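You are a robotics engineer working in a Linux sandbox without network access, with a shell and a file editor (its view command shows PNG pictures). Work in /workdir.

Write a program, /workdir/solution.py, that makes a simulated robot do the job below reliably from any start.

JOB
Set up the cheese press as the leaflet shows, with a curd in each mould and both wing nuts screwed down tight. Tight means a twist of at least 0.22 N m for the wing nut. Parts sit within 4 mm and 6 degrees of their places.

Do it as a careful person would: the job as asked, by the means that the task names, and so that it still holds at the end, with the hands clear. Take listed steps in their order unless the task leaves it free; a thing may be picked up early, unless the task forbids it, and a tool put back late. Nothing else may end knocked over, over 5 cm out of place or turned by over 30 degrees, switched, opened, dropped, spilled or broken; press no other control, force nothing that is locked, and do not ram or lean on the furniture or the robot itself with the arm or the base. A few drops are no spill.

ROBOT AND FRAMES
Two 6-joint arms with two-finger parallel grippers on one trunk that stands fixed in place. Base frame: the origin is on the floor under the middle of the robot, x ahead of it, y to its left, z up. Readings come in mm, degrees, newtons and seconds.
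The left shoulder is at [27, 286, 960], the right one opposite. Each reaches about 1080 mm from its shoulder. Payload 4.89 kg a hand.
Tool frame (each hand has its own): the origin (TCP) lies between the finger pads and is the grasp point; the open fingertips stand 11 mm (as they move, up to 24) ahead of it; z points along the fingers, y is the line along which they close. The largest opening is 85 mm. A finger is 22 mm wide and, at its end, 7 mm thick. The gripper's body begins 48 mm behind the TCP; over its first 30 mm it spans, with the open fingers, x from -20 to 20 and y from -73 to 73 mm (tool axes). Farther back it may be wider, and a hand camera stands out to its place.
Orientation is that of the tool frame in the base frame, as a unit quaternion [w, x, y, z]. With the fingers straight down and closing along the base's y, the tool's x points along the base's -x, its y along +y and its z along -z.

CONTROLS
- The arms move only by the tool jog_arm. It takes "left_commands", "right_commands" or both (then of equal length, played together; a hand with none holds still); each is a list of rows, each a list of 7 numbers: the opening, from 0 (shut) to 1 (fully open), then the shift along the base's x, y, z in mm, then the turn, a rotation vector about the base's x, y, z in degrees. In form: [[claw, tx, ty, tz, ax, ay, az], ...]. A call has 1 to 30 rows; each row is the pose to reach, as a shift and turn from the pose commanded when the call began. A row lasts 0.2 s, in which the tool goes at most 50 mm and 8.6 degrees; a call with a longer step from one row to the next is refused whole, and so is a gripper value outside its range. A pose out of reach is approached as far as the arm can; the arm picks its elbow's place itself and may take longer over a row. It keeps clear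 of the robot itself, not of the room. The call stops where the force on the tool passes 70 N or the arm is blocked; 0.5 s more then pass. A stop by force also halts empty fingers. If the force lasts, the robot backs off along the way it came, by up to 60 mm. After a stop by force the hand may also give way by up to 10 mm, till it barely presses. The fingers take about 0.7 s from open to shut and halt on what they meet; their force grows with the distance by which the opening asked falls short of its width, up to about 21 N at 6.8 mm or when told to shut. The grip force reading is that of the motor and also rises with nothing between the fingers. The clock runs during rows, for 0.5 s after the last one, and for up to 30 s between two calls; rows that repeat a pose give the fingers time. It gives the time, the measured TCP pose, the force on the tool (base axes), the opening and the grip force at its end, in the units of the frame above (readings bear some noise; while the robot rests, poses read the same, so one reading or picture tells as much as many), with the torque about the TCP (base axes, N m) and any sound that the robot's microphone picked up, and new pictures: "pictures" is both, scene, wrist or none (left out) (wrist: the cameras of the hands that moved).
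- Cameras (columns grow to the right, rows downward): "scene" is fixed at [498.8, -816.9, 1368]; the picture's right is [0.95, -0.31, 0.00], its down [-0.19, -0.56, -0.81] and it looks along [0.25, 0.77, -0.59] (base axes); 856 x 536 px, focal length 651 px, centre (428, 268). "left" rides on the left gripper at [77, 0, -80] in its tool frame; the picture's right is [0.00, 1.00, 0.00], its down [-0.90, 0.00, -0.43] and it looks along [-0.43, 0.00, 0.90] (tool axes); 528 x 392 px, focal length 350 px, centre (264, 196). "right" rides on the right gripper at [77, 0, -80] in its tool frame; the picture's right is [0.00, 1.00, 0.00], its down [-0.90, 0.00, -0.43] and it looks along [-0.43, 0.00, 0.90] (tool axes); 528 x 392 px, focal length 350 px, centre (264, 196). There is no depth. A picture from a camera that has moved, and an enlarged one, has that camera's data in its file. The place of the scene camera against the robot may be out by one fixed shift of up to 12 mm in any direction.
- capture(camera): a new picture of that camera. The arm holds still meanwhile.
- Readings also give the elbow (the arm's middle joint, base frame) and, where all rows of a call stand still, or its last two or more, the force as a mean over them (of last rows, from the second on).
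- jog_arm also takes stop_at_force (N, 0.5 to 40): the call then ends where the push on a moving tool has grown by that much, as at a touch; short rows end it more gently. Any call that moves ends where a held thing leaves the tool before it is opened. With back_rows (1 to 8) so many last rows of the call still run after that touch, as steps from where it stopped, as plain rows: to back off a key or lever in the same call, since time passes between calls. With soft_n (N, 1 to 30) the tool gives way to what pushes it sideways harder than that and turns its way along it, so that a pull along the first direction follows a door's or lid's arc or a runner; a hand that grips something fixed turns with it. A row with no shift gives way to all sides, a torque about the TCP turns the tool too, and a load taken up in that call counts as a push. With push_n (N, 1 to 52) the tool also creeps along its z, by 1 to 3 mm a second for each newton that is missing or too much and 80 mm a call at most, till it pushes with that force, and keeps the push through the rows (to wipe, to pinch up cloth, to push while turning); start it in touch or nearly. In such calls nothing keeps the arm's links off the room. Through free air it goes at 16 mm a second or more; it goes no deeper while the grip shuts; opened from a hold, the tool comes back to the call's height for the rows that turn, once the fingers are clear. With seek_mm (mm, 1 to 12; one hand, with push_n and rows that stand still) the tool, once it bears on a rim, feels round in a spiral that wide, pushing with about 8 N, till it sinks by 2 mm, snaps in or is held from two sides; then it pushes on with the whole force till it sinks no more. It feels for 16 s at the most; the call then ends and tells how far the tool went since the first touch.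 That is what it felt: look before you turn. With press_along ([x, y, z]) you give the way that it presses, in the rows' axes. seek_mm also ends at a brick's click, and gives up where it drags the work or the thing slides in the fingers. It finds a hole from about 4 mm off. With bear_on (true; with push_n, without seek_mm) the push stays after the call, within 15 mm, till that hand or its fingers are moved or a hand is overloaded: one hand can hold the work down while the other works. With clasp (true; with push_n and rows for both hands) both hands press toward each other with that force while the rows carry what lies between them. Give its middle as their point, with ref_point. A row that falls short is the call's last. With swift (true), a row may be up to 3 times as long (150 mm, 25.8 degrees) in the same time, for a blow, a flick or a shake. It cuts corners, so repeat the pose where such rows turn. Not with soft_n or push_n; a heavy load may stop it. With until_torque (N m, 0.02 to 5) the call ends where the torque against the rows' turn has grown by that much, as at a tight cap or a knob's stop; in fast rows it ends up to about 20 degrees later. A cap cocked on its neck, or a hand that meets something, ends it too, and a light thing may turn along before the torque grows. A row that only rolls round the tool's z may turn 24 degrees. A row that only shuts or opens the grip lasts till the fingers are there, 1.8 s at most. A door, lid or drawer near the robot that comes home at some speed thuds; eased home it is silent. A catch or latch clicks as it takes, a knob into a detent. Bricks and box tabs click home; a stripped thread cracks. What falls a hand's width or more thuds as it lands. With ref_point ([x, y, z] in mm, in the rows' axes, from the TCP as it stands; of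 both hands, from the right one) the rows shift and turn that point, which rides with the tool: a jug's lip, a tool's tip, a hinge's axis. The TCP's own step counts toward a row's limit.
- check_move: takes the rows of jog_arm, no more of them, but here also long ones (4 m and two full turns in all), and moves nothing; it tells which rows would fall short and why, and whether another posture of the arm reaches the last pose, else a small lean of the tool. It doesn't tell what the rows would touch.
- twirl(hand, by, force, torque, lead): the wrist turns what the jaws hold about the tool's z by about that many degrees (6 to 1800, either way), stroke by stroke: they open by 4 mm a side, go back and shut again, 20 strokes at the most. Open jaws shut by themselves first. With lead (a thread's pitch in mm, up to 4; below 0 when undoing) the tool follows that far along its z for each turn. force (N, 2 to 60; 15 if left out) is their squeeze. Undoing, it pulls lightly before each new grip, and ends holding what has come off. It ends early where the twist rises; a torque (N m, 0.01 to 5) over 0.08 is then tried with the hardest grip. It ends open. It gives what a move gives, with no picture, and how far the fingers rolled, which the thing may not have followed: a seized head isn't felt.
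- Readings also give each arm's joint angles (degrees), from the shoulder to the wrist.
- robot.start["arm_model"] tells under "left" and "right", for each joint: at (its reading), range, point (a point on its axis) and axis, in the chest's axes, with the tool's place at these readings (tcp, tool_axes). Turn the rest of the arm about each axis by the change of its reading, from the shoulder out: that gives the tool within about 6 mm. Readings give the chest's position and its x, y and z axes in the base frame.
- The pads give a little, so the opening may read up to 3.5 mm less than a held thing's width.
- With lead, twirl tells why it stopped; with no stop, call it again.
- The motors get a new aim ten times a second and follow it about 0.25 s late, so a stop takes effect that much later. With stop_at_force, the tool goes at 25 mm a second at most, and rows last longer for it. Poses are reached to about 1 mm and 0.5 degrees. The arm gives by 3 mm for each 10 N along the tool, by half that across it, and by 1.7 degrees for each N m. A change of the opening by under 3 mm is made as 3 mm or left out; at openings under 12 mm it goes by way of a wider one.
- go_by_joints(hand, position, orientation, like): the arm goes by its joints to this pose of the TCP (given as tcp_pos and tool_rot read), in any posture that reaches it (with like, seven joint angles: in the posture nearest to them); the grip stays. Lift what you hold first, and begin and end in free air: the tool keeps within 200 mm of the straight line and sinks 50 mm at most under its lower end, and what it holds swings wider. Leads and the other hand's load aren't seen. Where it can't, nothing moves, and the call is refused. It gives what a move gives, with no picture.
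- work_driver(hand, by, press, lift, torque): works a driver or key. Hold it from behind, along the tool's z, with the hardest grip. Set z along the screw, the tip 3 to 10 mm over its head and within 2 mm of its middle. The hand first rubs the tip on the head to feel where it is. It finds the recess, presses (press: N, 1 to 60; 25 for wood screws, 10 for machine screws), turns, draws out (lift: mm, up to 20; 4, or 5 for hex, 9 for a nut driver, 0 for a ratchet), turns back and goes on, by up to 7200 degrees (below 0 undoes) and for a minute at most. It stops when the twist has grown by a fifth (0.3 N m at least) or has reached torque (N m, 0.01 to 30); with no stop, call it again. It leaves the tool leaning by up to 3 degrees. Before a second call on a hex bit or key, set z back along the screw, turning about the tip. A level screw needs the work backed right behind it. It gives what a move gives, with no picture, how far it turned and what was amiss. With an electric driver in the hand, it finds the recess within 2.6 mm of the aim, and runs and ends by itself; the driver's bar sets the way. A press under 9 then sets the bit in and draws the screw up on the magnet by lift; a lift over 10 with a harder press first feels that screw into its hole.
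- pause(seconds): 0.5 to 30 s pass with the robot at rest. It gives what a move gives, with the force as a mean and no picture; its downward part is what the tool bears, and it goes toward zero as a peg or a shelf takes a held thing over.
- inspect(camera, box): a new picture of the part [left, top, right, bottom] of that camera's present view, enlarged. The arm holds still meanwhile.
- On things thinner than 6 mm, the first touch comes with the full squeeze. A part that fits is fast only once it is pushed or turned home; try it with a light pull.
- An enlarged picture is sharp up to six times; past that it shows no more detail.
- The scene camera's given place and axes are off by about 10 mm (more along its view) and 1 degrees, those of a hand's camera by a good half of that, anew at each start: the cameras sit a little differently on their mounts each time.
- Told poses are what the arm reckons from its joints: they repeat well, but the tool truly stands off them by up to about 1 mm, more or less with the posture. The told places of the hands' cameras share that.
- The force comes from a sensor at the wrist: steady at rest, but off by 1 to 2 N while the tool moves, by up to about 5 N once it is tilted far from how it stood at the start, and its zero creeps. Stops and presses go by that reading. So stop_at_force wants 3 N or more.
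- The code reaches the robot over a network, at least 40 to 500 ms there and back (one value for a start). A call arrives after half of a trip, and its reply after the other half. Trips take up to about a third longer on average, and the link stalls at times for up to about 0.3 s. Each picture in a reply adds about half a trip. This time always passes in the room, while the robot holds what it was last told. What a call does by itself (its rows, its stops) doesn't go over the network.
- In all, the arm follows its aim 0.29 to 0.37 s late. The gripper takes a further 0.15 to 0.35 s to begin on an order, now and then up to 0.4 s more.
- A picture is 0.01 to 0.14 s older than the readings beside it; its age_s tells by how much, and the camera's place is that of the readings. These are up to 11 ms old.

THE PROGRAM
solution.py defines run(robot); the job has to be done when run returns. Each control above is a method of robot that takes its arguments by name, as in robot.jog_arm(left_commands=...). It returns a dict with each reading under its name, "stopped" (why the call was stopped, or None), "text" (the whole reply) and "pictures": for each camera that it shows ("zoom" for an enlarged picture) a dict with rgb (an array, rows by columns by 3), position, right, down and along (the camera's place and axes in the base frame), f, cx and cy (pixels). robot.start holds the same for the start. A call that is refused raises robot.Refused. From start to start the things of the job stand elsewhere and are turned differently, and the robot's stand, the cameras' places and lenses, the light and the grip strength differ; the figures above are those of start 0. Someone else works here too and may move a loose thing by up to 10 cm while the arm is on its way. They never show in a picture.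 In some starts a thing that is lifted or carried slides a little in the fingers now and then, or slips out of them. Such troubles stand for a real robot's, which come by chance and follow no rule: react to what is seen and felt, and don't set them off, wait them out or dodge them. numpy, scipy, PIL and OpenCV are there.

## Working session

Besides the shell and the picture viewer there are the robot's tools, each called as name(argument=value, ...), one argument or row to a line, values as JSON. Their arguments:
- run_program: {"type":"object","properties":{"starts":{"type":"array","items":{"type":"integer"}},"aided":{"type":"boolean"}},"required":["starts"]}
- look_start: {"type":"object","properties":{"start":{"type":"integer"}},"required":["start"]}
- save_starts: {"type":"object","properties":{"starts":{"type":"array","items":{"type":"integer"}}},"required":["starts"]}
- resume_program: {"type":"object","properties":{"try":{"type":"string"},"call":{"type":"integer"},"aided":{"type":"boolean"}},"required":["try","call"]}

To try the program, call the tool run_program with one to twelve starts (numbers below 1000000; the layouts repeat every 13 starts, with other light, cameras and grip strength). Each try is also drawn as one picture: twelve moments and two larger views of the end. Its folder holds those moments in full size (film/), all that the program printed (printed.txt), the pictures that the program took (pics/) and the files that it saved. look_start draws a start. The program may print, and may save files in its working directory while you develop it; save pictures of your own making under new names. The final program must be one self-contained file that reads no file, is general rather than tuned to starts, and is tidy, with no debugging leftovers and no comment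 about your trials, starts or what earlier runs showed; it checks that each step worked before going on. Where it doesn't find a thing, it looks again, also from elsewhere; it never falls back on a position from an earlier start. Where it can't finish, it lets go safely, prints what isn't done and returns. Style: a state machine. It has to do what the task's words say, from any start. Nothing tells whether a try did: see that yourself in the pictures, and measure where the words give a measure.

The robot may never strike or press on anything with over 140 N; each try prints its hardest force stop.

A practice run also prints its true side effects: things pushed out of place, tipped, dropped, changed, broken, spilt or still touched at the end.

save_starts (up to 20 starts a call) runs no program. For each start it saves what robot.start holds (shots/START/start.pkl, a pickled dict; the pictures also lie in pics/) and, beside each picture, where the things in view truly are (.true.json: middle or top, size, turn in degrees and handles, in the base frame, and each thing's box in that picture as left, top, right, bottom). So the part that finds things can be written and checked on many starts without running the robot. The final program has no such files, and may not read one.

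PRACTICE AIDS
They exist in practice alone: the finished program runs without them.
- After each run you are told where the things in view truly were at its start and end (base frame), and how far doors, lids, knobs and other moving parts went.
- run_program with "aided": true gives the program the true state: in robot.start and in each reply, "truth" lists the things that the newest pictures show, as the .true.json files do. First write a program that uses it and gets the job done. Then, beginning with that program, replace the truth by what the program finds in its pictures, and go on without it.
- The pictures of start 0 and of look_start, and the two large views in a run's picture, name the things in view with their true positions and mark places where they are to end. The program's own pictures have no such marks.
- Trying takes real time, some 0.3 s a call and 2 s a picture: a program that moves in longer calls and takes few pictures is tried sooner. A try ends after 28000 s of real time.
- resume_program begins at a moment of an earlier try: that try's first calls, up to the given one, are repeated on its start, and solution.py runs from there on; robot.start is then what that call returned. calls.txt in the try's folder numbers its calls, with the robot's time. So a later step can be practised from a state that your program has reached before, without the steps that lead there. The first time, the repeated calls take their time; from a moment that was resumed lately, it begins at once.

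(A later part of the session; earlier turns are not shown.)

```bash
cd /workdir/dev; cat a_geom.py b_shape.py c_kind.py
```

```text
import cv2
import numpy as np
from scipy import ndimage
from scipy.spatial import ConvexHull
from scipy.spatial.transform import Rotation

# ---------------------------------------------------------------- geometry
# Lengths are mm and angles degrees. A pose is a 4 x 4 matrix.

X, Y, Z = np.eye(3)
DOWN = np.diag([-1.0, 1.0, -1.0])


def unit(v):
    v = np.asarray(v, float)
    return v / np.maximum(np.linalg.norm(v, axis=-1, keepdims=True), 1e-9)


def grid(*axes):
    return np.stack(np.meshgrid(*axes, indexing="ij"), -1).reshape(-1, len(axes)).astype(float)


def turn(vector):
    """Rotation matrix (or matrices) of a rotation vector."""
    return Rotation.from_rotvec(np.array(vector, float), degrees=True).as_matrix()


def turn_vector(matrix):
    return Rotation.from_matrix(matrix).as_rotvec(degrees=True)


def pose(rotation=np.eye(3), position=(0, 0, 0)):
    rotation, position = np.asarray(rotation, float), np.asarray(position, float)
    out = np.zeros(np.broadcast_shapes(rotation.shape[:-2], position.shape[:-1]) + (4, 4))
    out[..., :3, :3], out[..., :3, 3], out[..., 3, 3] = rotation, position, 1
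    return out


def flat_pose(x, y, z, yaw=0.0):
    return pose(turn(yaw * Z), (x, y, z))


def inverse(p):
    back = np.swapaxes(p[..., :3, :3], -1, -2)
    return pose(back, -(back @ p[..., :3, 3:])[..., 0])


def apply(p, points):
    """Points (n x 3) carried by one pose or by each of several."""
    points = np.asarray(points, float)
    if points.ndim == 1:
        return p[..., :3, :3] @ points + p[..., :3, 3]
    return points @ np.swapaxes(p[..., :3, :3], -1, -2) + p[..., None, :3, 3]


def shifted(p, shift):
    return pose(p[..., :3, :3], p[..., :3, 3] + shift)


def turned_about(p, vector, point):
    r = turn(vector)
    return pose(r, point - r @ point) @ p


def shortest_turn(a, b):
    """Rotation vector that takes direction a to direction b."""
    axis = np.cross(a, b)
    angle = np.degrees(np.arctan2(np.linalg.norm(axis, axis=-1), np.sum(a * b, -1)))
    return unit(axis) * angle[..., None]


def heading(v):
    return np.degrees(np.arctan2(v[..., 1], v[..., 0]))


def bearing(angle):
    a = np.radians(angle)
    return np.stack([np.cos(a), np.sin(a), np.zeros_like(a)], -1)


def wrap(angle, period=360.0):
    return (angle + period / 2) % period - period / 2


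def tilt(p):
    return np.degrees(np.arccos(np.clip(p[..., 2, 2], -1, 1)))


def apart(a, b):
    """Level distance between two poses."""
    return np.linalg.norm(a[..., :2, 3] - b[..., :2, 3], axis=-1)


def hand_pose(position, yaw=0.0, lean=(0, 0, 0)):
    """Tool pose with the fingers down, turned by yaw, then tipped by the rotation vector lean."""
    return pose(turn(lean) @ turn(np.multiply.outer(yaw, Z)) @ DOWN, position)


class Kinematics:
    """Closed-form inverse kinematics of one arm, elbow up and wrist forward."""

    def __init__(self, start, side):
        model = start["arm_model"][side]
        axes = np.array(start["chest axes"])
        points = np.array(model["point"]) @ axes + start["chest position"]
        tcp = np.array(model["tcp"]) @ axes + start["chest position"]
        across = np.array(model["axis"][1]) @ axes
        forward = unit(np.array(model["axis"][5]) @ axes)
        in_plane = lambda v: np.linalg.norm(v - (v @ across) * across)
        self.root = points[0]
        self.upper, self.fore = in_plane(points[3] - points[1]), in_plane(points[4] - points[3])
        self.offset = (points[5] - self.root) @ across
        self.wrist = abs((points[6] - points[5]) @ forward)
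        self.hand = np.linalg.norm(tcp - points[5] - ((tcp - points[5]) @ forward) * forward)

    def solve(self, tools):
        """Reach to spare (mm, below 0 where it fails), wrist roll, and points along the arm."""
        along = tools[..., :3, 2]
        wrist = tools[..., :3, 3] - self.hand * along - self.root
        radius = np.maximum(np.hypot(wrist[..., 0], wrist[..., 1]), abs(self.offset) + 1)
        out = bearing(heading(wrist) - np.degrees(np.arcsin(self.offset / radius)))
        across = np.cross(Z, out)
        pivot = unit(np.cross(along, across))
        bend = wrist - self.wrist * pivot
        knuckle = bend - self.offset * across
        span = np.linalg.norm(knuckle, axis=-1)
        roll = np.degrees(np.arctan2(np.sum(tools[..., :3, 1] * pivot, -1), -np.sum(tools[..., :3, 0] * pivot, -1)))
        spare = np.minimum(self.upper + self.fore - span, span - 250)
        spare = np.minimum(spare, 300 * (0.88 - np.abs(np.sum(along * across, -1))))
        spare = np.minimum(spare, 3 * (165 - np.abs(roll)))
        line = unit(knuckle)
        near = np.clip((span ** 2 + self.upper ** 2 - self.fore ** 2) / (2 * span), 0, self.upper)[..., None]
        elbow = near * line + np.sqrt(self.upper ** 2 - near ** 2) * np.cross(line, across)
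        links = [wrist, (wrist + bend) / 2, bend, (bend + knuckle) / 2, knuckle,
                 0.75 * knuckle + 0.25 * elbow, 0.5 * knuckle + 0.5 * elbow]
        return spare, roll, np.stack(links, -2) + self.root

    def spare(self, tools):
        return self.solve(tools)[0]

    def overreach(self, tools):
        """How far the poses lie beyond the stretched arm."""
        knuckle = self.solve(tools)[2][..., 4, :]
        return np.linalg.norm(knuckle - self.root, axis=-1) - self.upper - self.fore

    def lean_and_yaw(self, tool):
        """The arguments of hand_pose for a tool pose, the yaw unwrapped as the wrist has to turn."""
        lean = shortest_turn(-Z, tool[:3, 2])
        yaw = heading(-(turn(-lean) @ tool[:3, 0]))
        roll = self.solve(tool)[1]
        straight = heading(tool[:3, 3] - self.root) - roll
        return lean, straight + wrap(yaw - straight)

    def between(self, a, b, step=40.0, angle=7.5):
        """Poses from a (left out) to b, the wrist turning the way that its range allows."""
        (lean_a, yaw_a), (lean_b, yaw_b) = self.lean_and_yaw(a), self.lean_and_yaw(b)
        swing = np.hypot(1.1 * np.linalg.norm(lean_b - lean_a), abs(yaw_b - yaw_a) + 0.35 * np.linalg.norm(lean_b - lean_a))
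        count = int(np.ceil(max(np.linalg.norm(b[:3, 3] - a[:3, 3]) / step, swing / angle, 1)))
        s = np.arange(1, count + 1)[:, None] / count
        return hand_pose(a[:3, 3] + s * (b[:3, 3] - a[:3, 3]), yaw_a + s[:, 0] * (yaw_b - yaw_a),
                         lean_a + s * (lean_b - lean_a))


# ---------------------------------------------------------------- shapes

class Solid:
    """A box given by its middle and half sizes or, with a bore (which may be 0), a tube about its own z."""

    def __init__(self, place, half, bore=None):
        self.place, self.half, self.bore, self.round = place, np.array(half, float), bore, bore is not None
        self.back = inverse(place)

    def moved(self, by):
        return Solid(by @ self.place, self.half, self.bore)

    def distance(self, points):
        p = points @ self.back[:3, :3].T + self.back[:3, 3]
        if self.round:
            gaps = np.hypot(p[..., 0], p[..., 1]) - self.half[0], np.abs(p[..., 2]) - self.half[2]
        else:
            gaps = [np.abs(p[..., k]) - self.half[k] for k in range(3)]
        return np.sqrt(sum(np.maximum(g, 0) ** 2 for g in gaps)) + np.minimum(np.maximum.reduce(gaps), 0)

    def surface(self, spacing):
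        """Points spread over the surface."""
        ticks = [np.linspace(-h, h, 1 + int(np.ceil(2 * h / spacing))) for h in self.half]
        if self.round:
            rim = self.half[0] * bearing(np.linspace(0, 360, 4 * len(ticks[0]), endpoint=False))
            points = np.vstack([rim + z * Z for z in ticks[2]] + [0.5 * rim[::2] + z * Z for z in ticks[2][[0, -1]]])
        else:
            points = grid(*ticks)
            points = points[np.any(np.abs(points) > self.half - 1e-6, axis=1)]
        return apply(self.place, points)

    def hides(self, points, eye, grow):
        """Whether the solid, grown by so much, stands between each point and the eye."""
        half = np.maximum(self.half + grow, 0.01)
        origin = apply(self.back, eye)
        ray = apply(self.back, points) - origin
        ray[np.abs(ray) < 1e-9] = 1e-9
        first, last = (-half - origin) / ray, (half - origin) / ray
        first, last = np.minimum(first, last), np.maximum(first, last)
        if self.round:
            a, b = ray[:, 0] ** 2 + ray[:, 1] ** 2, ray[:, :2] @ origin[:2]
            root = np.sqrt(np.maximum(b * b - a * (origin[:2] @ origin[:2] - half[0] ** 2), 0))
            first[:, :2], last[:, :2] = ((-b - root) / a)[:, None], ((-b + root) / a)[:, None]
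        first, last = np.maximum(first.max(1), 0), np.minimum(last.min(1), 1)
        if not self.bore:
            return first < last
        widest = np.maximum(*(np.hypot(*(origin[:2] + t[:, None] * ray[:, :2]).T) for t in (first, last)))
        return (first < last) & (widest > self.bore - grow)


def block(x, y, z):
    """A box from its three spans."""
    spans = np.sort(np.array([x, y, z], float), axis=1)
    return Solid(pose(position=spans.mean(1)), (spans[:, 1] - spans[:, 0]) / 2)


def rod(radius, low, high, x=0.0, bore=0.0):
    return Solid(pose(position=(x, 0, (low + high) / 2)), (radius, radius, (high - low) / 2), bore)


class Shape:
    """The edges and solids of a thing. Its origin is the middle of its foot, z up, x along its length."""

    def __init__(self, spacing):
        self.spacing, self.solids, self.barrels = spacing, [], []
        self.points, self.tangents, self.facing, self.skin, self.skin_facing = np.zeros((5, 0, 3))

    def add(self, points, tangents, facing=(0, 0, 0)):
        """Edge points. With facing, they count only when seen from that side."""
        self.points = np.vstack([self.points, points])
        self.tangents = np.vstack([self.tangents, np.broadcast_to(tangents, points.shape)])
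        self.facing = np.vstack([self.facing, np.broadcast_to(facing, points.shape)])

    def paint(self, points, facing):
        """Points on the surface where the thing's colour is looked for."""
        points = np.array(points, float)
        self.skin = np.vstack([self.skin, points])
        self.skin_facing = np.vstack([self.skin_facing, np.broadcast_to(facing, points.shape)])

    def paint_barrel(self, radius, heights):
        out = bearing(np.arange(0.0, 360, 20))
        for z in heights:
            self.paint(radius * out + z * Z, out)

    def paint_disc(self, radius, z, facing, count=8):
        self.paint(radius * bearing(np.arange(count) * 360 / count) + z * Z, facing)

    def paint_grid(self, xs, ys, z, facing):
        self.paint([(x, y, z) for x in xs for y in ys], facing)

    def steps(self, length, least=2):
        count = max(least, int(round(length / self.spacing)))
        return (np.arange(count) + 0.5) / count

    def line(self, a, b, facing=(0, 0, 0)):
        a, b = np.array(a, float), np.array(b, float)
        self.add(a + self.steps(np.linalg.norm(b - a))[:, None] * (b - a), unit(b - a), facing)

    def loop(self, corners):
        for a, b in zip(corners, np.roll(corners, 1, axis=0)):
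            self.line(a, b)

    def rectangle(self, length, width, z, x=0.0):
        self.loop([(x + i * length / 2, j * width / 2, z) for i, j in ((1, 1), (-1, 1), (-1, -1), (1, -1))])

    def ring(self, radius, z, x=0.0, facing=(0, 0, 0)):
        angles = 360 * self.steps(2 * np.pi * radius, 16)
        self.add(radius * bearing(angles) + (x, 0, z), bearing(angles + 90), facing)

    def barrel(self, radius, low, high, x=0.0, bore=0.0):
        """A cylinder whose flanks show as edges."""
        self.solids.append(rod(radius, low, high, x, bore))
        self.barrels.append((radius, x, low + (high - low) * self.steps(high - low)))

    def slab(self, length, width, low, high):
        self.solids.append(block((-length / 2, length / 2), (-width / 2, width / 2), (low, high)))
        self.rectangle(length, width, high)
        self.rectangle(length, width, low)

    def outline(self, eye):
        """Points on the edges that face the eye, with their tangents, all in the shape's frame."""
        front = np.sum(self.facing * (eye - self.points), axis=1) >= 0
        points, tangents = [self.points[front]], [self.tangents[front]]
        for radius, x, heights in self.barrels:
            to_eye = eye - (x, 0, 0)
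            spread = np.degrees(np.arccos(min(1.0, radius / max(np.hypot(*to_eye[:2]), 1e-6))))
            for side in (-spread, spread) if spread > 35 else ():
                points.append(radius * bearing(heading(to_eye) + side) + (x, 0, 0) + heights[:, None] * Z)
                tangents.append(np.tile(Z, (len(heights), 1)))
        points, tangents = np.vstack(points), np.vstack(tangents)
        seen = ~hidden(points, eye, self.solids, -0.25)
        return points[seen], tangents[seen]


def hidden(points, eye, solids, grow):
    out = np.zeros(len(points), bool)
    if len(points):
        middle = points.mean(0)
        sight, spread = unit(middle - eye), np.linalg.norm(points - middle, axis=1).max()
        for solid in solids:
            offset = solid.place[:3, 3] - eye
            if np.linalg.norm(offset - (offset @ sight) * sight) < np.linalg.norm(solid.half) + spread + grow:
                out |= solid.hides(points, eye, grow)
    return out


# ---------------------------------------------------------------- the things of the job

POST_X, POST_TOP, BASE_TOP = 90.0, 194.0, 30.0
POCKET_X, PAN_FLOOR, WING_SPAN = 31.5, 3.0, 42.0
BOARD_THICKNESS, RAIL_HEIGHT = 12.0, 9.0
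BOARD_HALF = np.array([370.0, 150.0])
BASE_HALF = np.array([115.0, 65.0])


def base_shape():
    s = Shape(6)
    s.slab(229.5, 129.5, 2, 26.8)
    s.rectangle(143.4, 75.4, 33.1)
    s.rectangle(131.4, 64.3, 33.1)
    for x in (-POST_X, POST_X):
        s.ring(9.15, 31.4, x)
        s.ring(3.05, POST_TOP, x)
        s.barrel(3.7, 34, 146, x)
        s.barrel(4.1, 146, POST_TOP - 1, x)
    s.paint_grid(np.linspace(-105, 105, 8), (-55, -45, 45, 55), BASE_TOP, Z)
    return s


def post_shape():
    """The upper end of a post, its origin under it at the foot of the base."""
    s = Shape(1.5)
    s.ring(3.05, POST_TOP)
    s.barrel(4.1, 150, POST_TOP - 1)
    return s


def board_shape():
    s = Shape(12)
    s.solids += [block((x - 5, x + 5), (-15, 135), (BOARD_THICKNESS, BOARD_THICKNESS + RAIL_HEIGHT)) for x in (200, 310)]
    for k in (-1, 1):
        s.line((-355, k * 149.6, 11.4), (355, k * 149.6, 11.4))
        s.line((k * 369.6, -135, 11.4), (k * 369.6, 135, 11.4))
    return s


def leaflet_shape():
    s = Shape(12)
    s.loop([(-210, -96, 2), (210, -96, 2), (210, 27, 264), (-210, 27, 264)])
    s.solids.append(Solid(pose(turn(-25 * X), (0, -31, 132)), (210, 3, 147)))
    s.paint([(x, -96 + 0.47 * z, z) for x in np.linspace(-204, 204, 12) for z in (6, 40, 90, 140)], -Y + 0.47 * Z)
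    return s


def pan_shape():
    s = Shape(4)
    s.rectangle(125.2, 58.9, 16.2)
    s.solids += [block((-62.5, 62.5), (-29.5, 29.5), (0, PAN_FLOOR)), block((-4.5, 4.5), (-29.5, 29.5), (0, 14))]
    for k in (-1, 1):
        for x in (4.8, 58.6):
            s.line((k * x, -24, 14.2), (k * x, 24, 14.2))
        s.solids += [block((-62.5, 62.5), (k * 27, k * 29.5), (0, 14)), block((k * 59, k * 62.5), (-29.5, 29.5), (0, 14))]
    s.paint_grid((-50, -32, -14, 14, 32, 50), (-16, 0, 16), 8, Z)
    return s


def mould_shape():
    s = Shape(3)
    s.barrel(25.5, 0, 57, bore=22.2)
    s.ring(25.5, 0)
    s.ring(25.5, 57.4)
    s.ring(22.2, 57.2, facing=Z)
    s.ring(22.2, 0, facing=-Z)
    s.paint_barrel(25, (12, 24, 36, 48))
    s.paint_disc(24, 57.5, Z, 16)
    return s


def curd_shape():
    s = Shape(3)
    s.barrel(21, 3, 45)
    s.solids.append(rod(18, 0, 48))
    for z, outer in ((3, 0), (45, 48)):
        s.ring(21, z)
        s.ring(18, outer)
    s.paint_barrel(20, (10, 24, 38))
    s.paint_disc(12, 48, Z)
    s.paint_disc(12, 0, -Z)
    return s


def follower_shape():
    s = Shape(2.5)
    s.barrel(21.5, 1, 12.2)
    s.barrel(11, 12.2, 37.2)
    s.ring(21.5, 1)
    s.ring(21.5, 12.2)
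    s.ring(11, 37.2)
    s.paint_disc(17, 13, Z, 12)
    s.paint_disc(7, 38, Z, 6)
    s.paint_disc(14, 0, -Z)
    s.paint_barrel(10.5, (27,))
    return s


def spring_shape():
    s = Shape(2)
    s.barrel(9.6, 1.5, 28.5)
    s.ring(9.6, 1.5)
    s.ring(9.6, 28.5)
    s.ring(6.9, 28.7, facing=Z)
    s.ring(6.9, 1.3, facing=-Z)
    s.paint_barrel(8.5, (5, 12, 18, 25))
    s.paint_disc(8, 29, Z)
    return s


def bar_shape(width, thickness):
    s = Shape(4)
    s.slab(216, width, 0, thickness)
    s.solids = [block((-108, 108), (-width / 2, width / 2), (0, thickness - 2))]
    for x in (-POST_X, POST_X):
        s.ring(4.7, thickness - 2, x)
    s.paint_grid(np.linspace(-75, 75, 9), (-width / 4, width / 4), thickness, Z)
    s.paint_grid((-102, 102), (-width / 4, width / 4), thickness, Z)
    return s


def nut_shape():
    s = Shape(1.6)
    s.barrel(9.3, 0, 11)
    s.ring(9.4, 0)
    s.ring(9.2, 11.1)
    s.ring(4.2, 12, facing=Z)
    s.ring(5.2, 0, facing=-Z)
    wing = [(9.5, 3.2), (15.9, 6.0), (20.9, 16.0), (19.9, 23.8), (13.0, 23.8), (7.5, 13.0)]
    for k in (-1, 1):
        s.solids.append(Solid(pose(turn(k * 25 * Y), (k * 14.5, 0, 14.4)), (4.0, 1.7, 8.5)))
        for side in (-1, 1):
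            corners = [(k * x, side * 1.7, z) for x, z in wing]
            for a, b in zip(corners, corners[1:]):
                s.line(a, b, side * Y + 0.12 * Z)
            s.paint([(k * x, side * 1.7, z) for x, z in ((13, 8), (12, 13), (17, 14), (15, 18), (17, 21))], side * Y)
    s.paint_barrel(8.5, (6,))
    s.paint(7.3 * bearing(np.arange(0.0, 360, 30)) + 11 * Z, Z)
    return s


def pad_shape():
    """The crisp edges of the open fingers, in the tool frame."""
    s = Shape(1.5)
    for k in (-1, 1):
        s.line((11.2, k * 44.05, -24), (11.2, k * 44.05, 6))
        s.line((11.2, k * 49.2, -24), (11.2, k * 49.2, 2))
        s.line((11.2, k * 44.6, -26.5), (11.2, k * 48.8, -26.5))
        s.line((10.1, k * 43.6, 9), (10.1, k * 48.8, 9))
        s.line((6, k * 42.6, 10.95), (-6, k * 42.6, 10.95))
        s.line((-10.65, k * 42.6, 5), (-10.65, k * 42.6, -20))
    return s


def pad_tip(opening):
    """How far the fingertips stand ahead of the TCP."""
    return np.sqrt(57.5 ** 2 - (37 - (85 - min(opening, 85)) / 2) ** 2) - 33.0


def finger_solids(opening):
    """What of the gripper can hide things from its own camera, in the tool frame."""
    tip, gap = pad_tip(opening), opening / 2
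    solids = [block((-20, 20), (-70, 70), (-105, -50))]
    for k in (-1, 1):
        solids += [block((-11, 11), (k * gap, k * (gap + 7.5)), (tip - 38, tip)),
                   block((-8, 8), (k * gap, k * (gap + 13)), (tip - 38, tip - 7)),
                   block((-16, 16), (k * gap, k * (gap + 30)), (tip - 64, tip - 39))]
    return solids


def hand_balls(opening, width=None):
    """Balls (x, y, z, radius with a margin) that cover the hand in the tool frame, down to where its tips shut on width."""
    tip, gap, side = pad_tip(opening if width is None else width), opening / 2, 44 + opening / 8
    finger = [(x, gap + 3.75, tip - z, 4.5) for x in (-7.3, -2.4, 2.4, 7.3) for z in (3.75, 10, 17, 25, 34)]
    finger += [(x, gap + y, tip, 0.8) for x in (-11, 11) for y in (0, 7.5)]
    finger += [(x, gap + 8, tip - z, 7) for x in (-3, 3) for z in (13, 23, 33)]
    finger += [(x, gap + y, tip - 50, 15) for x in (-5, 5) for y in (8, 20)]
    finger += [(0, y, z, 25) for y in (side / 3, side * 2 / 3, side) for z in (-68, -90)]
    body = [(0, 0, -68, 23)] + [(0, 0, z, 44) for z in (-130, -160, -195)]
    body += [(x, 0, z, 20) for x, z in ((80, -90), (96, -97), (92, -108), (70, -112), (52, -124), (-47, -100), (-47, -116))]
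    return np.array(finger + [(x, -y, z, r) for x, y, z, r in finger] + body, float)


def swept_hand(opening):
    """The same with the space between the fingers filled, as they may open or shut on the way."""
    between = grid([0], np.linspace(-opening / 2, opening / 2, 7), [pad_tip(0) - 10, pad_tip(0) - 30])
    return np.vstack([hand_balls(opening), np.c_[between, np.full(len(between), 11.0)]])


class Pinch:
    """A place where a thing can be gripped: the point between the pads, the width there, how far the fingertips may
    pass that point, the leans about the closing line, and the ways of that line as turns from the thing's y."""

    def __init__(self, point, width, depths, leans=(0,), turns=(0,), axis=Z, cost=0.0):
        self.point, self.width = np.array(point, float), width
        options = grid(depths, leans, turns)
        rotations = turn(options[:, 2:] * axis) @ turn(options[:, 1:2] * Y) @ DOWN
        self.tools = pose(rotations, self.point - (pad_tip(width) - options[:, :1]) * rotations[:, :, 2])
        self.costs = cost + (max(depths) - options[:, 0]) / 3


def both_ways(low, high):
    leans = np.arange(low, high + 1, 10.0)
    return np.unique(np.r_[leans, -leans])


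class Kind:
    """What is known of one sort of thing: its looks, where it can be gripped, and the ways it comes to rest. The
    common ones (lying) and the rare ones (tumbled) are pairs of a tilt and a roll about its own axis. Density is the
    share of its skin that shows its colour, where the ground shines through."""

    def __init__(self, name, shape, colour, count=1, pinches=(), yaw_step=None, lying=(), tumbled=(), tips=(),
                 blur=2.5, reversible=False, density=1.0):
        self.name, self.shape, self.colour, self.count, self.pinches = name, shape, colour, count, pinches
        self.yaw_step, self.lying, self.tumbled, self.tips = yaw_step, list(lying), list(tumbled), tips
        self.blur, self.reversible, self.density = blur, reversible, density
        self.round = yaw_step is None
        self.spins = pose(turn(np.arange(0.0, 360, 15 if self.round else 180)[:, None] * Z))
        self.surface = np.vstack([solid.surface(max(5.0, solid.half.max() / 12)) for solid in shape.solids])
        convex = ConvexHull(self.surface)
        self.hull, self.faces = self.surface[convex.vertices], np.unique(convex.equations.round(4), axis=0)
        self.height = shape.points[:, 2].max()
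        self.middle = np.array([0, 0, self.height / 2])
        self.radius = np.linalg.norm(shape.points[:, :2], axis=1).max()
        self.bar = name.endswith("bar")

    def turned(self, a, b):
        """The angle between two poses, as far as it shows."""
        vector = shortest_turn(a[:3, 2], b[:3, 2]) if self.round else turn_vector(b[:3, :3] @ a[:3, :3].T)
        return np.linalg.norm(vector)

    def rests(self, outward, thorough):
        """The turns in which it may be found; at the board's edge it may also be tipped outward."""
        yaws = np.zeros(1) if self.round else np.arange(0.0, 180, self.yaw_step)
        upright = turn(yaws[:, None] * Z)
        out = [upright] + [turn(tip * np.cross(Z, side)) @ upright for tip in self.tips for side in outward]
        headings = turn(np.arange(0.0, 360, 15)[:, None] * Z)
        out += [headings @ turn(lean * X) @ turn(roll * Z) for lean, roll in self.lying + thorough * self.tumbled]
        return np.concatenate(out)

    def balls(self, place):
        """Small balls that cover it at a place."""
        points = self.surface[np.unique(np.round(self.surface / max(8.0, self.radius / 9)), axis=0, return_index=True)[1]]
        return np.c_[apply(place, points), np.full(len(points), 2.0)]


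PADS = pad_shape()
BOARD = Kind("board", board_shape(), "blue", yaw_step=2)
LEAFLET = Kind("leaflet", leaflet_shape(), "white", yaw_step=2, blur=5)
POST = Kind("post", post_shape(), "steel")
BASE = Kind("base", base_shape(), "wood", 1, [Pinch((POST_X, 0, 178), 8, [21], turns=(90, 270))], yaw_step=6, blur=5)
PAN = Kind("pan", pan_shape(), "white", 1,
           [Pinch((0, 0, 9.5), 9.6, (4.5, 3, 1.5, 0, -2, -4.5), both_ways(0, 50), [90]), Pinch((0, 0, 9), 59, (6, 3), cost=3)],
           yaw_step=7.5, tips=(10, 20), blur=3)
MOULD = Kind("mould", mould_shape(), "white", 2,
             [Pinch((0, 0, 46), 51, [10], both_ways(0, 30)), Pinch((0, 0, 32), 51, [9], both_ways(40, 140))],
             lying=[(90, 0)], tumbled=[(20, 0), (70, 0)], tips=[20], reversible=True)
CURD = Kind("curd", curd_shape(), "cream", 2,
            [Pinch((0, 0, 41), 42, [7], both_ways(0, 20)), Pinch((0, 0, 26), 42, [8], both_ways(30, 140))],
            lying=[(90, 0)], tumbled=[(20, 0), (70, 0)], tips=[20], reversible=True)
FOLLOWER = Kind("follower", follower_shape(), "wood", 2,
                [Pinch((0, 0, 29), 22, (9, 6), both_ways(0, 90)), Pinch((0, 0, 6.5), 43, (5, 3), both_ways(50, 180), cost=2)],
                tumbled=[(20, 0), (45, 0), (90, 0), (113, 0), (180, 0)], tips=(18, 30), blur=2)
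WOODEN_BAR = Kind("wooden bar", bar_shape(36, 14), "pale wood", 1, [Pinch((-24, 0, 7), 36, (7, 4))], yaw_step=5, blur=4)
SPRING = Kind("spring", spring_shape(), "steel", 2,
              [Pinch((0, 0, 20), 19.4, (9, 5), both_ways(0, 30)), Pinch((0, 0, 16), 19.4, (6, 4, 2.5), both_ways(40, 140))],
              lying=[(90, 0)], tumbled=[(30, 0), (65, 0)], blur=2, reversible=True, density=0.6)
RED_BAR = Kind("red bar", bar_shape(26, 12), "red", 1, [Pinch((-24, 0, 6), 26, (7, 4))], yaw_step=5, blur=4)
NUT = Kind("wing nut", nut_shape(), "brass", 2,
           [Pinch((0, 0, 18), WING_SPAN, (10, 6), both_ways(0, 50), [90]),
            Pinch((0, 0, 7), 18.6, (4.5, 2), both_ways(0, 50), cost=2)]
           + [Pinch((11 * k, 0, 12), 24, depths, k * leans, (90, -90), X, cost) for k in (-1, 1) for depths, leans, cost
              in (((5.5, 4), np.zeros(1), 2), ((5.5, 4), both_ways(10, 50), 4), ((9, 7), np.r_[60:81:10], 5))],
           yaw_step=15, lying=[(90, 0), (90, -22), (90, 22), (120, 0)], blur=2,
           tumbled=[(lean, roll) for lean in (65, 85, 105) for roll in (-50, -25, 0, 25, 50)] + [(180, 0)])
PARTS = (RED_BAR, WOODEN_BAR, PAN, MOULD, CURD, NUT, SPRING, FOLLOWER)


class Thing:
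    """One thing of the job and where it was last seen."""

    def __init__(self, kind, place, score=1.0, support=1.0):
        self.kind, self.place, self.score, self.support = kind, place, score, support

    @property
    def middle(self):
        return apply(self.place, self.kind.middle)

    def solids(self):
        return [solid.moved(self.place) for solid in self.kind.shape.solids]

    def covers(self, points):
        """Whether points lie over or under a thing that takes up that part of the table."""
        if self.kind is BASE:
            return np.zeros(len(points), bool)
        outline = ConvexHull(apply(self.place, self.kind.hull)[:, :2]).equations
        return np.all(points[:, :2] @ outline[:, :2].T + outline[:, 2] < 2, axis=1)

    def encloses(self, points):
        """Whether points lie in the thing's body; that of the base is its slab."""
        if self.kind is BASE:
            return self.solids()[0].distance(points) < 0
        return np.all(apply(inverse(self.place), points) @ self.kind.faces[:, :3].T + self.kind.faces[:, 3] < 0, axis=1)
```

```bash
cd /workdir/dev; cat d_view.py
```

```text
# ---------------------------------------------------------------- pictures and edge fitting

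MOUNT = pose(turn(-25.44 * Y) @ turn(90 * Z), (77, 0, -80))


# Bounds on ln(red / green), ln(green / blue) and brightness, after the colour cast is taken out.
COLOURS = {
    "blue": ((-0.5, -0.12), (-0.5, -0.08), (25, 220)),
    "wood": ((0.06, 0.48), (0.17, 0.68), (45, 300)),
    "pale wood": ((-0.08, 0.23), (0.14, 0.5), (90, 300)),
    "white": ((-0.08, 0.07), (-0.08, 0.15), (90, 300)),
    "cream": ((-0.05, 0.12), (0.05, 0.5), (80, 300)),
    "red": ((0.55, 3.0), (-0.3, 0.4), (25, 220)),
    "brass": ((-0.05, 0.6), (0.55, 4.0), (25, 300)),
    "steel": ((-0.12, 0.14), (-0.13, 0.14), (0, 170)),
}


class Camera:
    """How a camera truly sits, as a correction to its told pose, and the gains that undo its colour cast."""

    def __init__(self):
        self.fix, self.gain = np.eye(4), np.ones(3)

    def balance(self, views):
        """Sets the gains so that the blue board and the wooden table get their usual hues."""
        pixels = np.vstack([view.rgb[::4, ::4].reshape(-1, 3) for view in views]).astype(float)
        red, blue = pixels[:, 0], pixels[:, 2]
        board, table = pixels[(blue > 1.25 * red) & (blue > 50)], pixels[(red > 1.5 * blue) & (red > 150)]
        if min(len(board), len(table)) > 100:
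            gain = np.sqrt((64, 88, 120) / np.median(board, 0) * (205, 160, 100) / np.median(table, 0))
            self.gain = gain / gain.mean()


def sample(image, pixels):
    return cv2.remap(image, np.ascontiguousarray(pixels, np.float32), None, cv2.INTER_LINEAR)


class View:
    """One picture, with the tool pose and opening at which a hand camera took it."""

    def __init__(self, picture, camera, opening=None):
        self.rgb, self.camera = picture["rgb"], camera
        self.f, self.centre = picture["f"], np.array([picture["cx"], picture["cy"]]) - 0.5
        axes = np.array([picture["right"], picture["down"], picture["along"]], float).T
        self.told = pose(Rotation.from_matrix(axes).as_matrix(), picture["position"])
        self.tool = self.told @ inverse(MOUNT)
        self.size = np.array(self.rgb.shape[1::-1])
        self.gripper = [] if opening is None else [solid.moved(self.tool) for solid in finger_solids(opening)]
        self.cache = {}

    @property
    def place(self):
        return self.told @ self.camera.fix

    @property
    def eye(self):
        return self.place[:3, 3]

    def project(self, points):
        """Pixels and depths of points in the base frame."""
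        place = self.place
        local = (points - place[:3, 3]) @ place[:3, :3]
        depth = np.maximum(local[..., 2], 1.0)
        return self.centre + self.f * local[..., :2] / depth[..., None], depth

    def sweep(self, points, shifts):
        """Pixels of every point under every shift."""
        place = self.place
        points, shifts = np.float32((points - place[:3, 3]) @ place[:3, :3]), np.float32(shifts @ place[:3, :3])
        x, y, depth = (points[:, k] + shifts[:, k, None] for k in range(3))
        scale = np.float32(self.f) / np.maximum(depth, 1)
        return cv2.merge([x * scale + np.float32(self.centre[0]), y * scale + np.float32(self.centre[1])])

    def inside(self, pixels, border=2):
        return np.all((pixels >= border) & (pixels <= self.size - 1 - border), axis=-1)

    def blurred(self, sigma):
        sigma = 0.7 * 1.6 ** max(0, round(np.log(sigma / 0.7) / np.log(1.6)))
        if sigma not in self.cache:
            self.cache[sigma] = cv2.GaussianBlur(self.rgb.astype(np.float32), (0, 0), sigma)
        return self.cache[sigma]

    def free(self):
        """A picture that is 1 where the gripper is not in the way."""
        if "free" not in self.cache:
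            spots = np.stack(np.meshgrid(*(np.arange(1.5, n, 4) for n in self.size)), -1)
            rays = np.dstack([(spots - self.centre) / self.f, np.ones(spots.shape[:2])]).reshape(-1, 3)
            covered = hidden(apply(self.place, 200 * rays), self.eye, self.gripper, 2.0).reshape(spots.shape[:2])
            self.cache["free"] = cv2.resize(1 - covered.astype(np.float32), tuple(self.size))
        return self.cache["free"]

    def tint(self, colour):
        """A picture of how well each pixel has that colour, from 0 to 1."""
        if colour not in self.cache:
            red, green, blue = np.moveaxis(self.blurred(0.7) * self.camera.gain.astype(np.float32) + 8, 2, 0)
            values = np.log(red / green), np.log(green / blue), (red + green + blue) / 3
            self.cache[colour] = np.prod([np.clip(0.5 + np.minimum(v - low, high - v) / soft, 0, 1) for v, (low, high), soft
                                          in zip(values, COLOURS[colour], (0.05, 0.06, 30))], axis=0)
        return self.cache[colour]

    def grain(self, blur):
        """A smaller picture of which way the edges run within blur pixels (as a doubled angle), and its scale."""
        level = max(0, round(np.log(blur / 1.6) / np.log(1.5)))
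        if ("grain", level) not in self.cache:
            scale = 1.5 ** -int(level)
            small = cv2.resize(self.blurred(0.7), None, fx=scale, fy=scale, interpolation=cv2.INTER_AREA)
            across, down = (cv2.Sobel(np.log(small + 30), -1, k, 1 - k, scale=1 / 8) for k in (1, 0))
            xx, yy, xy = ((a * b).sum(2) for a, b in ((across, across), (down, down), (across, down)))
            field = np.dstack([xx - yy, 2 * xy]) / (xx + yy + 0.07 ** 2)[..., None]
            self.cache["grain", level] = 1.3 * cv2.GaussianBlur(field, (0, 0), 1.3), scale
        return self.cache["grain", level]

    def edge_match(self, shape, place, shifts, blur, fingers=True):
        """For each shift of a shape: how many of its edge points lie on edges, and how many are in sight."""
        points, tangents = shape.outline(apply(inverse(place), self.eye))
        every = 1 + len(points) // 60
        points, tangents = apply(place, points[::every]), tangents[::every] @ place[:3, :3].T
        pixels, depth = self.project(points)
        x, y = unit(self.project(points + tangents)[0] - pixels).T
        field, scale = self.grain(blur * self.f / depth.mean())
        pixels = self.sweep(points, shifts)
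        seen = sample(self.free(), pixels) if fingers else self.inside(pixels)
        field = sample(field, (pixels + 0.5) * scale - 0.5)
        return np.array([(field[..., 0] * seen) @ (y * y - x * x) - (field[..., 1] * seen) @ (2 * x * y), seen.sum(1)]) / len(x)

    def colour_match(self, shape, colour, place, shifts, blockers=()):
        """For each shift of a shape: how much of its skin has the colour, and how much is in sight."""
        eye = apply(inverse(place), self.eye)
        points = apply(place, shape.skin[np.sum(shape.skin_facing * unit(eye - shape.skin), 1) > 0.25])
        points = points[~hidden(points, self.eye, blockers, 1.0)]
        if not len(points):
            return np.zeros((2, len(shifts)))
        pixels = self.sweep(points, shifts)
        seen = sample(self.free(), pixels)
        return np.array([np.sum(sample(self.tint(colour), pixels) * seen, 1), np.sum(seen, 1)])

    def outline(self, shape, place, blockers=(), fingers=True):
        """The edge points of a shape that this picture can show: points, pixels, normals and depths."""
        points, tangents = shape.outline(apply(inverse(place), self.eye))
        points, tangents = apply(place, points), tangents @ place[:3, :3].T
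        pixels, depth = self.project(points)
        along = self.project(points + 0.5 * tangents)[0] - pixels
        keep = self.inside(pixels, 3) & (np.linalg.norm(along, axis=1) * depth / self.f > 0.1)
        keep[keep] = ~hidden(points[keep], self.eye, blockers, 1.0)
        if fingers:
            keep[keep] = ~hidden(points[keep], self.eye, self.gripper, 1.0)
        return points[keep], pixels[keep], unit(along[keep, ::-1] * (1, -1)), depth[keep]

    def nearest_edges(self, pixels, normals, reach):
        """Offset (pixels) and strength (0 to 1) of the best edge within reach along each normal."""
        step = reach / 6
        offsets = np.arange(-8, 9) * step
        spots = pixels[:, None] + offsets[:, None] * normals[:, None]
        image, aside = self.blurred(0.9 * step), max(1.2, step) * normals[:, None, ::-1] * (1, -1)
        profile = sum(cv2.remap(image, (spots + k * aside).astype(np.float32), None, cv2.INTER_CUBIC,
                                borderMode=cv2.BORDER_REPLICATE) for k in (-1, 0, 1)) / 3
        slope = np.linalg.norm(profile[:, 2:] - profile[:, :-2], axis=2) * max(1.0, 0.8 / step)
        left, middle, right = slope[:, :-2], slope[:, 1:-1], slope[:, 2:]
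        strength = np.where((middle >= left) & (middle > right), middle ** 2 / (middle ** 2 + 14.0 ** 2), 0)
        best = np.argmax(strength * middle ** 0.25 * np.exp(-(offsets[2:-2] / reach) ** 2), axis=1)
        pick = np.arange(len(pixels)), best
        bend = np.minimum(left[pick] - 2 * middle[pick] + right[pick], -1e-6)
        return offsets[2:-2][best] + step * np.clip(0.5 * (left[pick] - right[pick]) / bend, -1, 1), strength[pick]

    def measure(self, shape, place, reach, blockers=(), fingers=True):
        """How far (mm) each edge lies from where it is expected, and how that depends on a shift of its point."""
        points, pixels, normals, depth = self.outline(shape, place, blockers, fingers)
        if len(points) < 4:
            return None
        pixel = np.median(depth) / self.f
        offset, strength = self.nearest_edges(pixels, normals, max(reach / pixel, 1.8))
        slant = -np.sum(normals * (pixels - self.centre), axis=1) / self.f
        gradient = np.c_[normals, slant] @ self.place[:3, :3].T
        return points, gradient, offset * depth / self.f, strength, max(reach, 1.8 * pixel), pixel


def nudge(place, step, about):
    return shifted(turned_about(place, step[3:], about), step[:3])


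def motion_rows(points, gradient, about):
    """Change of each edge's offset with a shift and with a turn about a point."""
    return np.c_[gradient, np.radians(np.cross(points - about, gradient))]


def robust_step(rows, offsets, weights, reach, stiffness, pull):
    """Least squares with outliers left out and a prior: stiffness (matrix) times the step wants to be pull."""
    step = np.zeros(rows.shape[1])
    for width in (1.5, 1.0, 0.7, 0.5):
        w = weights * np.maximum(1 - ((offsets - rows @ step) / (width * reach)) ** 2, 0) ** 2
        information = (rows.T * w) @ rows + stiffness
        step = np.linalg.solve(information, (rows.T * w) @ offsets + pull)
    return step, information


class Fit:
    """A fitted pose, the share of its edges that were found, how many were looked for, and its spread."""

    def __init__(self, place, support=0.0, count=0, spread=np.full(6, np.inf)):
        self.place, self.support, self.count, self.spread = place, support, count, spread


FREE = (20, 20, 20, 20, 20, 20)


def fit(shape, guess, views, slack=FREE, reaches=(3.0, 2.0, 1.2, 0.8), blockers=(), axes=np.eye(3)):
    """Moves a shape until its edges lie on those in the pictures. slack is how far it may stray, along axes."""
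    frame = np.kron(np.eye(2), axes)
    stiffness = frame @ np.diag(1 / np.square(np.array(slack, float))) @ frame.T
    place, result = guess, Fit(guess)
    middle = shape.points.mean(0)
    for reach in reaches:
        about = apply(place, middle)
        found = [m for m in (view.measure(shape, place, reach, blockers) for view in views) if m]
        if not found:
            return Fit(place)
        rows = np.vstack([motion_rows(m[0], m[1], about) for m in found])
        offsets, strength = (np.concatenate([m[k] for m in found]) for k in (2, 3))
        window, pixel = (np.concatenate([np.full(len(m[2]), m[k]) for m in found]) for k in (4, 5))
        strayed = np.r_[about - apply(guess, middle), turn_vector(place[:3, :3] @ guess[:3, :3].T)]
        weights = strength / (0.6 + pixel + 0.3 * reach) ** 2
        step, information = robust_step(rows, offsets, weights, window, stiffness, -stiffness @ strayed)
        place = nudge(place, step, about)
        near = np.exp(-((offsets - rows @ step) / (0.5 + 0.6 * pixel)) ** 2)
        result = Fit(place, float(np.mean(strength * near)), len(offsets), np.sqrt(np.diag(np.linalg.inv(information))))
    return result


def calibrate_on_fingers(camera, views):
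    """Finds how the camera is shifted on its mount from where the open fingers show."""
    camera.fix = np.eye(4)
    shifts = grid(np.arange(-21, 22, 1.5), np.arange(-21, 22, 1.5), np.arange(-35, 36, 2.5))
    scores = sum(view.edge_match(PADS, view.tool, -shifts @ view.told[:3, :3].T, 0.8, False)[0] for view in views)
    fits = []
    for _ in range(8):
        shift = shifts[np.argmax(scores)]
        scores[np.linalg.norm(shifts - shift, axis=1) < 4] = 0
        camera.fix = pose(position=shift)
        adjust(views, [], (2.5, 1.5, 1.0))
        found = [view.measure(PADS, view.tool, 0.5, fingers=False) for view in views]
        fits.append(Fit(camera.fix, sum(np.sum(m[3] * np.exp(-(4 * m[2]) ** 2)) for m in found if m)))
    camera.fix = max(fits, key=lambda result: result.support).place


def adjust(views, things, reaches):
    """Fits the cameras' mounts and the places of some level things together, on the open fingers and those things."""
    cameras = list(dict.fromkeys(view.camera for view in views))
    count = 6 * (len(cameras) + len(things))
    slack = np.array([10, 10, 10, 0.6, 0.6, 0.6] * len(cameras) + [20, 20, 20, 0.02, 0.02, 20] * len(things))
    for reach in reaches:
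        parts = []
        for view in views:
            targets = [(view.measure(PADS, view.tool, reach / 2, fingers=False), 3.0, None)]
            for k, thing in enumerate(things):
                targets.append((view.measure(thing.kind.shape, thing.place, reach), 0.3, k))
            for found, weight, k in targets:
                if found:
                    points, gradient, offsets, strength, window, pixel = found
                    rows = np.zeros((len(points), count // 6, 6))
                    rows[:, cameras.index(view.camera)] = (
                        -motion_rows(points, gradient, view.eye) @ np.kron(np.eye(2), view.place[:3, :3]))
                    if k is not None:
                        rows[:, len(cameras) + k] = motion_rows(points, gradient, things[k].place[:3, 3])
                    parts.append((rows.reshape(-1, count), offsets, weight * strength / (0.3 + pixel + 0.3 * reach) ** 2,
                                  np.full(len(points), window)))
        strayed = np.concatenate([np.r_[c.fix[:3, 3], turn_vector(c.fix[:3, :3])] for c in cameras] + [np.zeros(6 * len(things))])
        steps = robust_step(*map(np.concatenate, zip(*parts)), np.diag(slack ** -2.0), -strayed / slack ** 2)[0].reshape(-1, 6)
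        for camera, step in zip(cameras, steps):
            camera.fix = camera.fix @ pose(turn(step[3:]), step[:3])
        for thing, step in zip(things, steps[len(cameras):]):
            thing.place = nudge(thing.place, step, thing.place[:3, 3])
```

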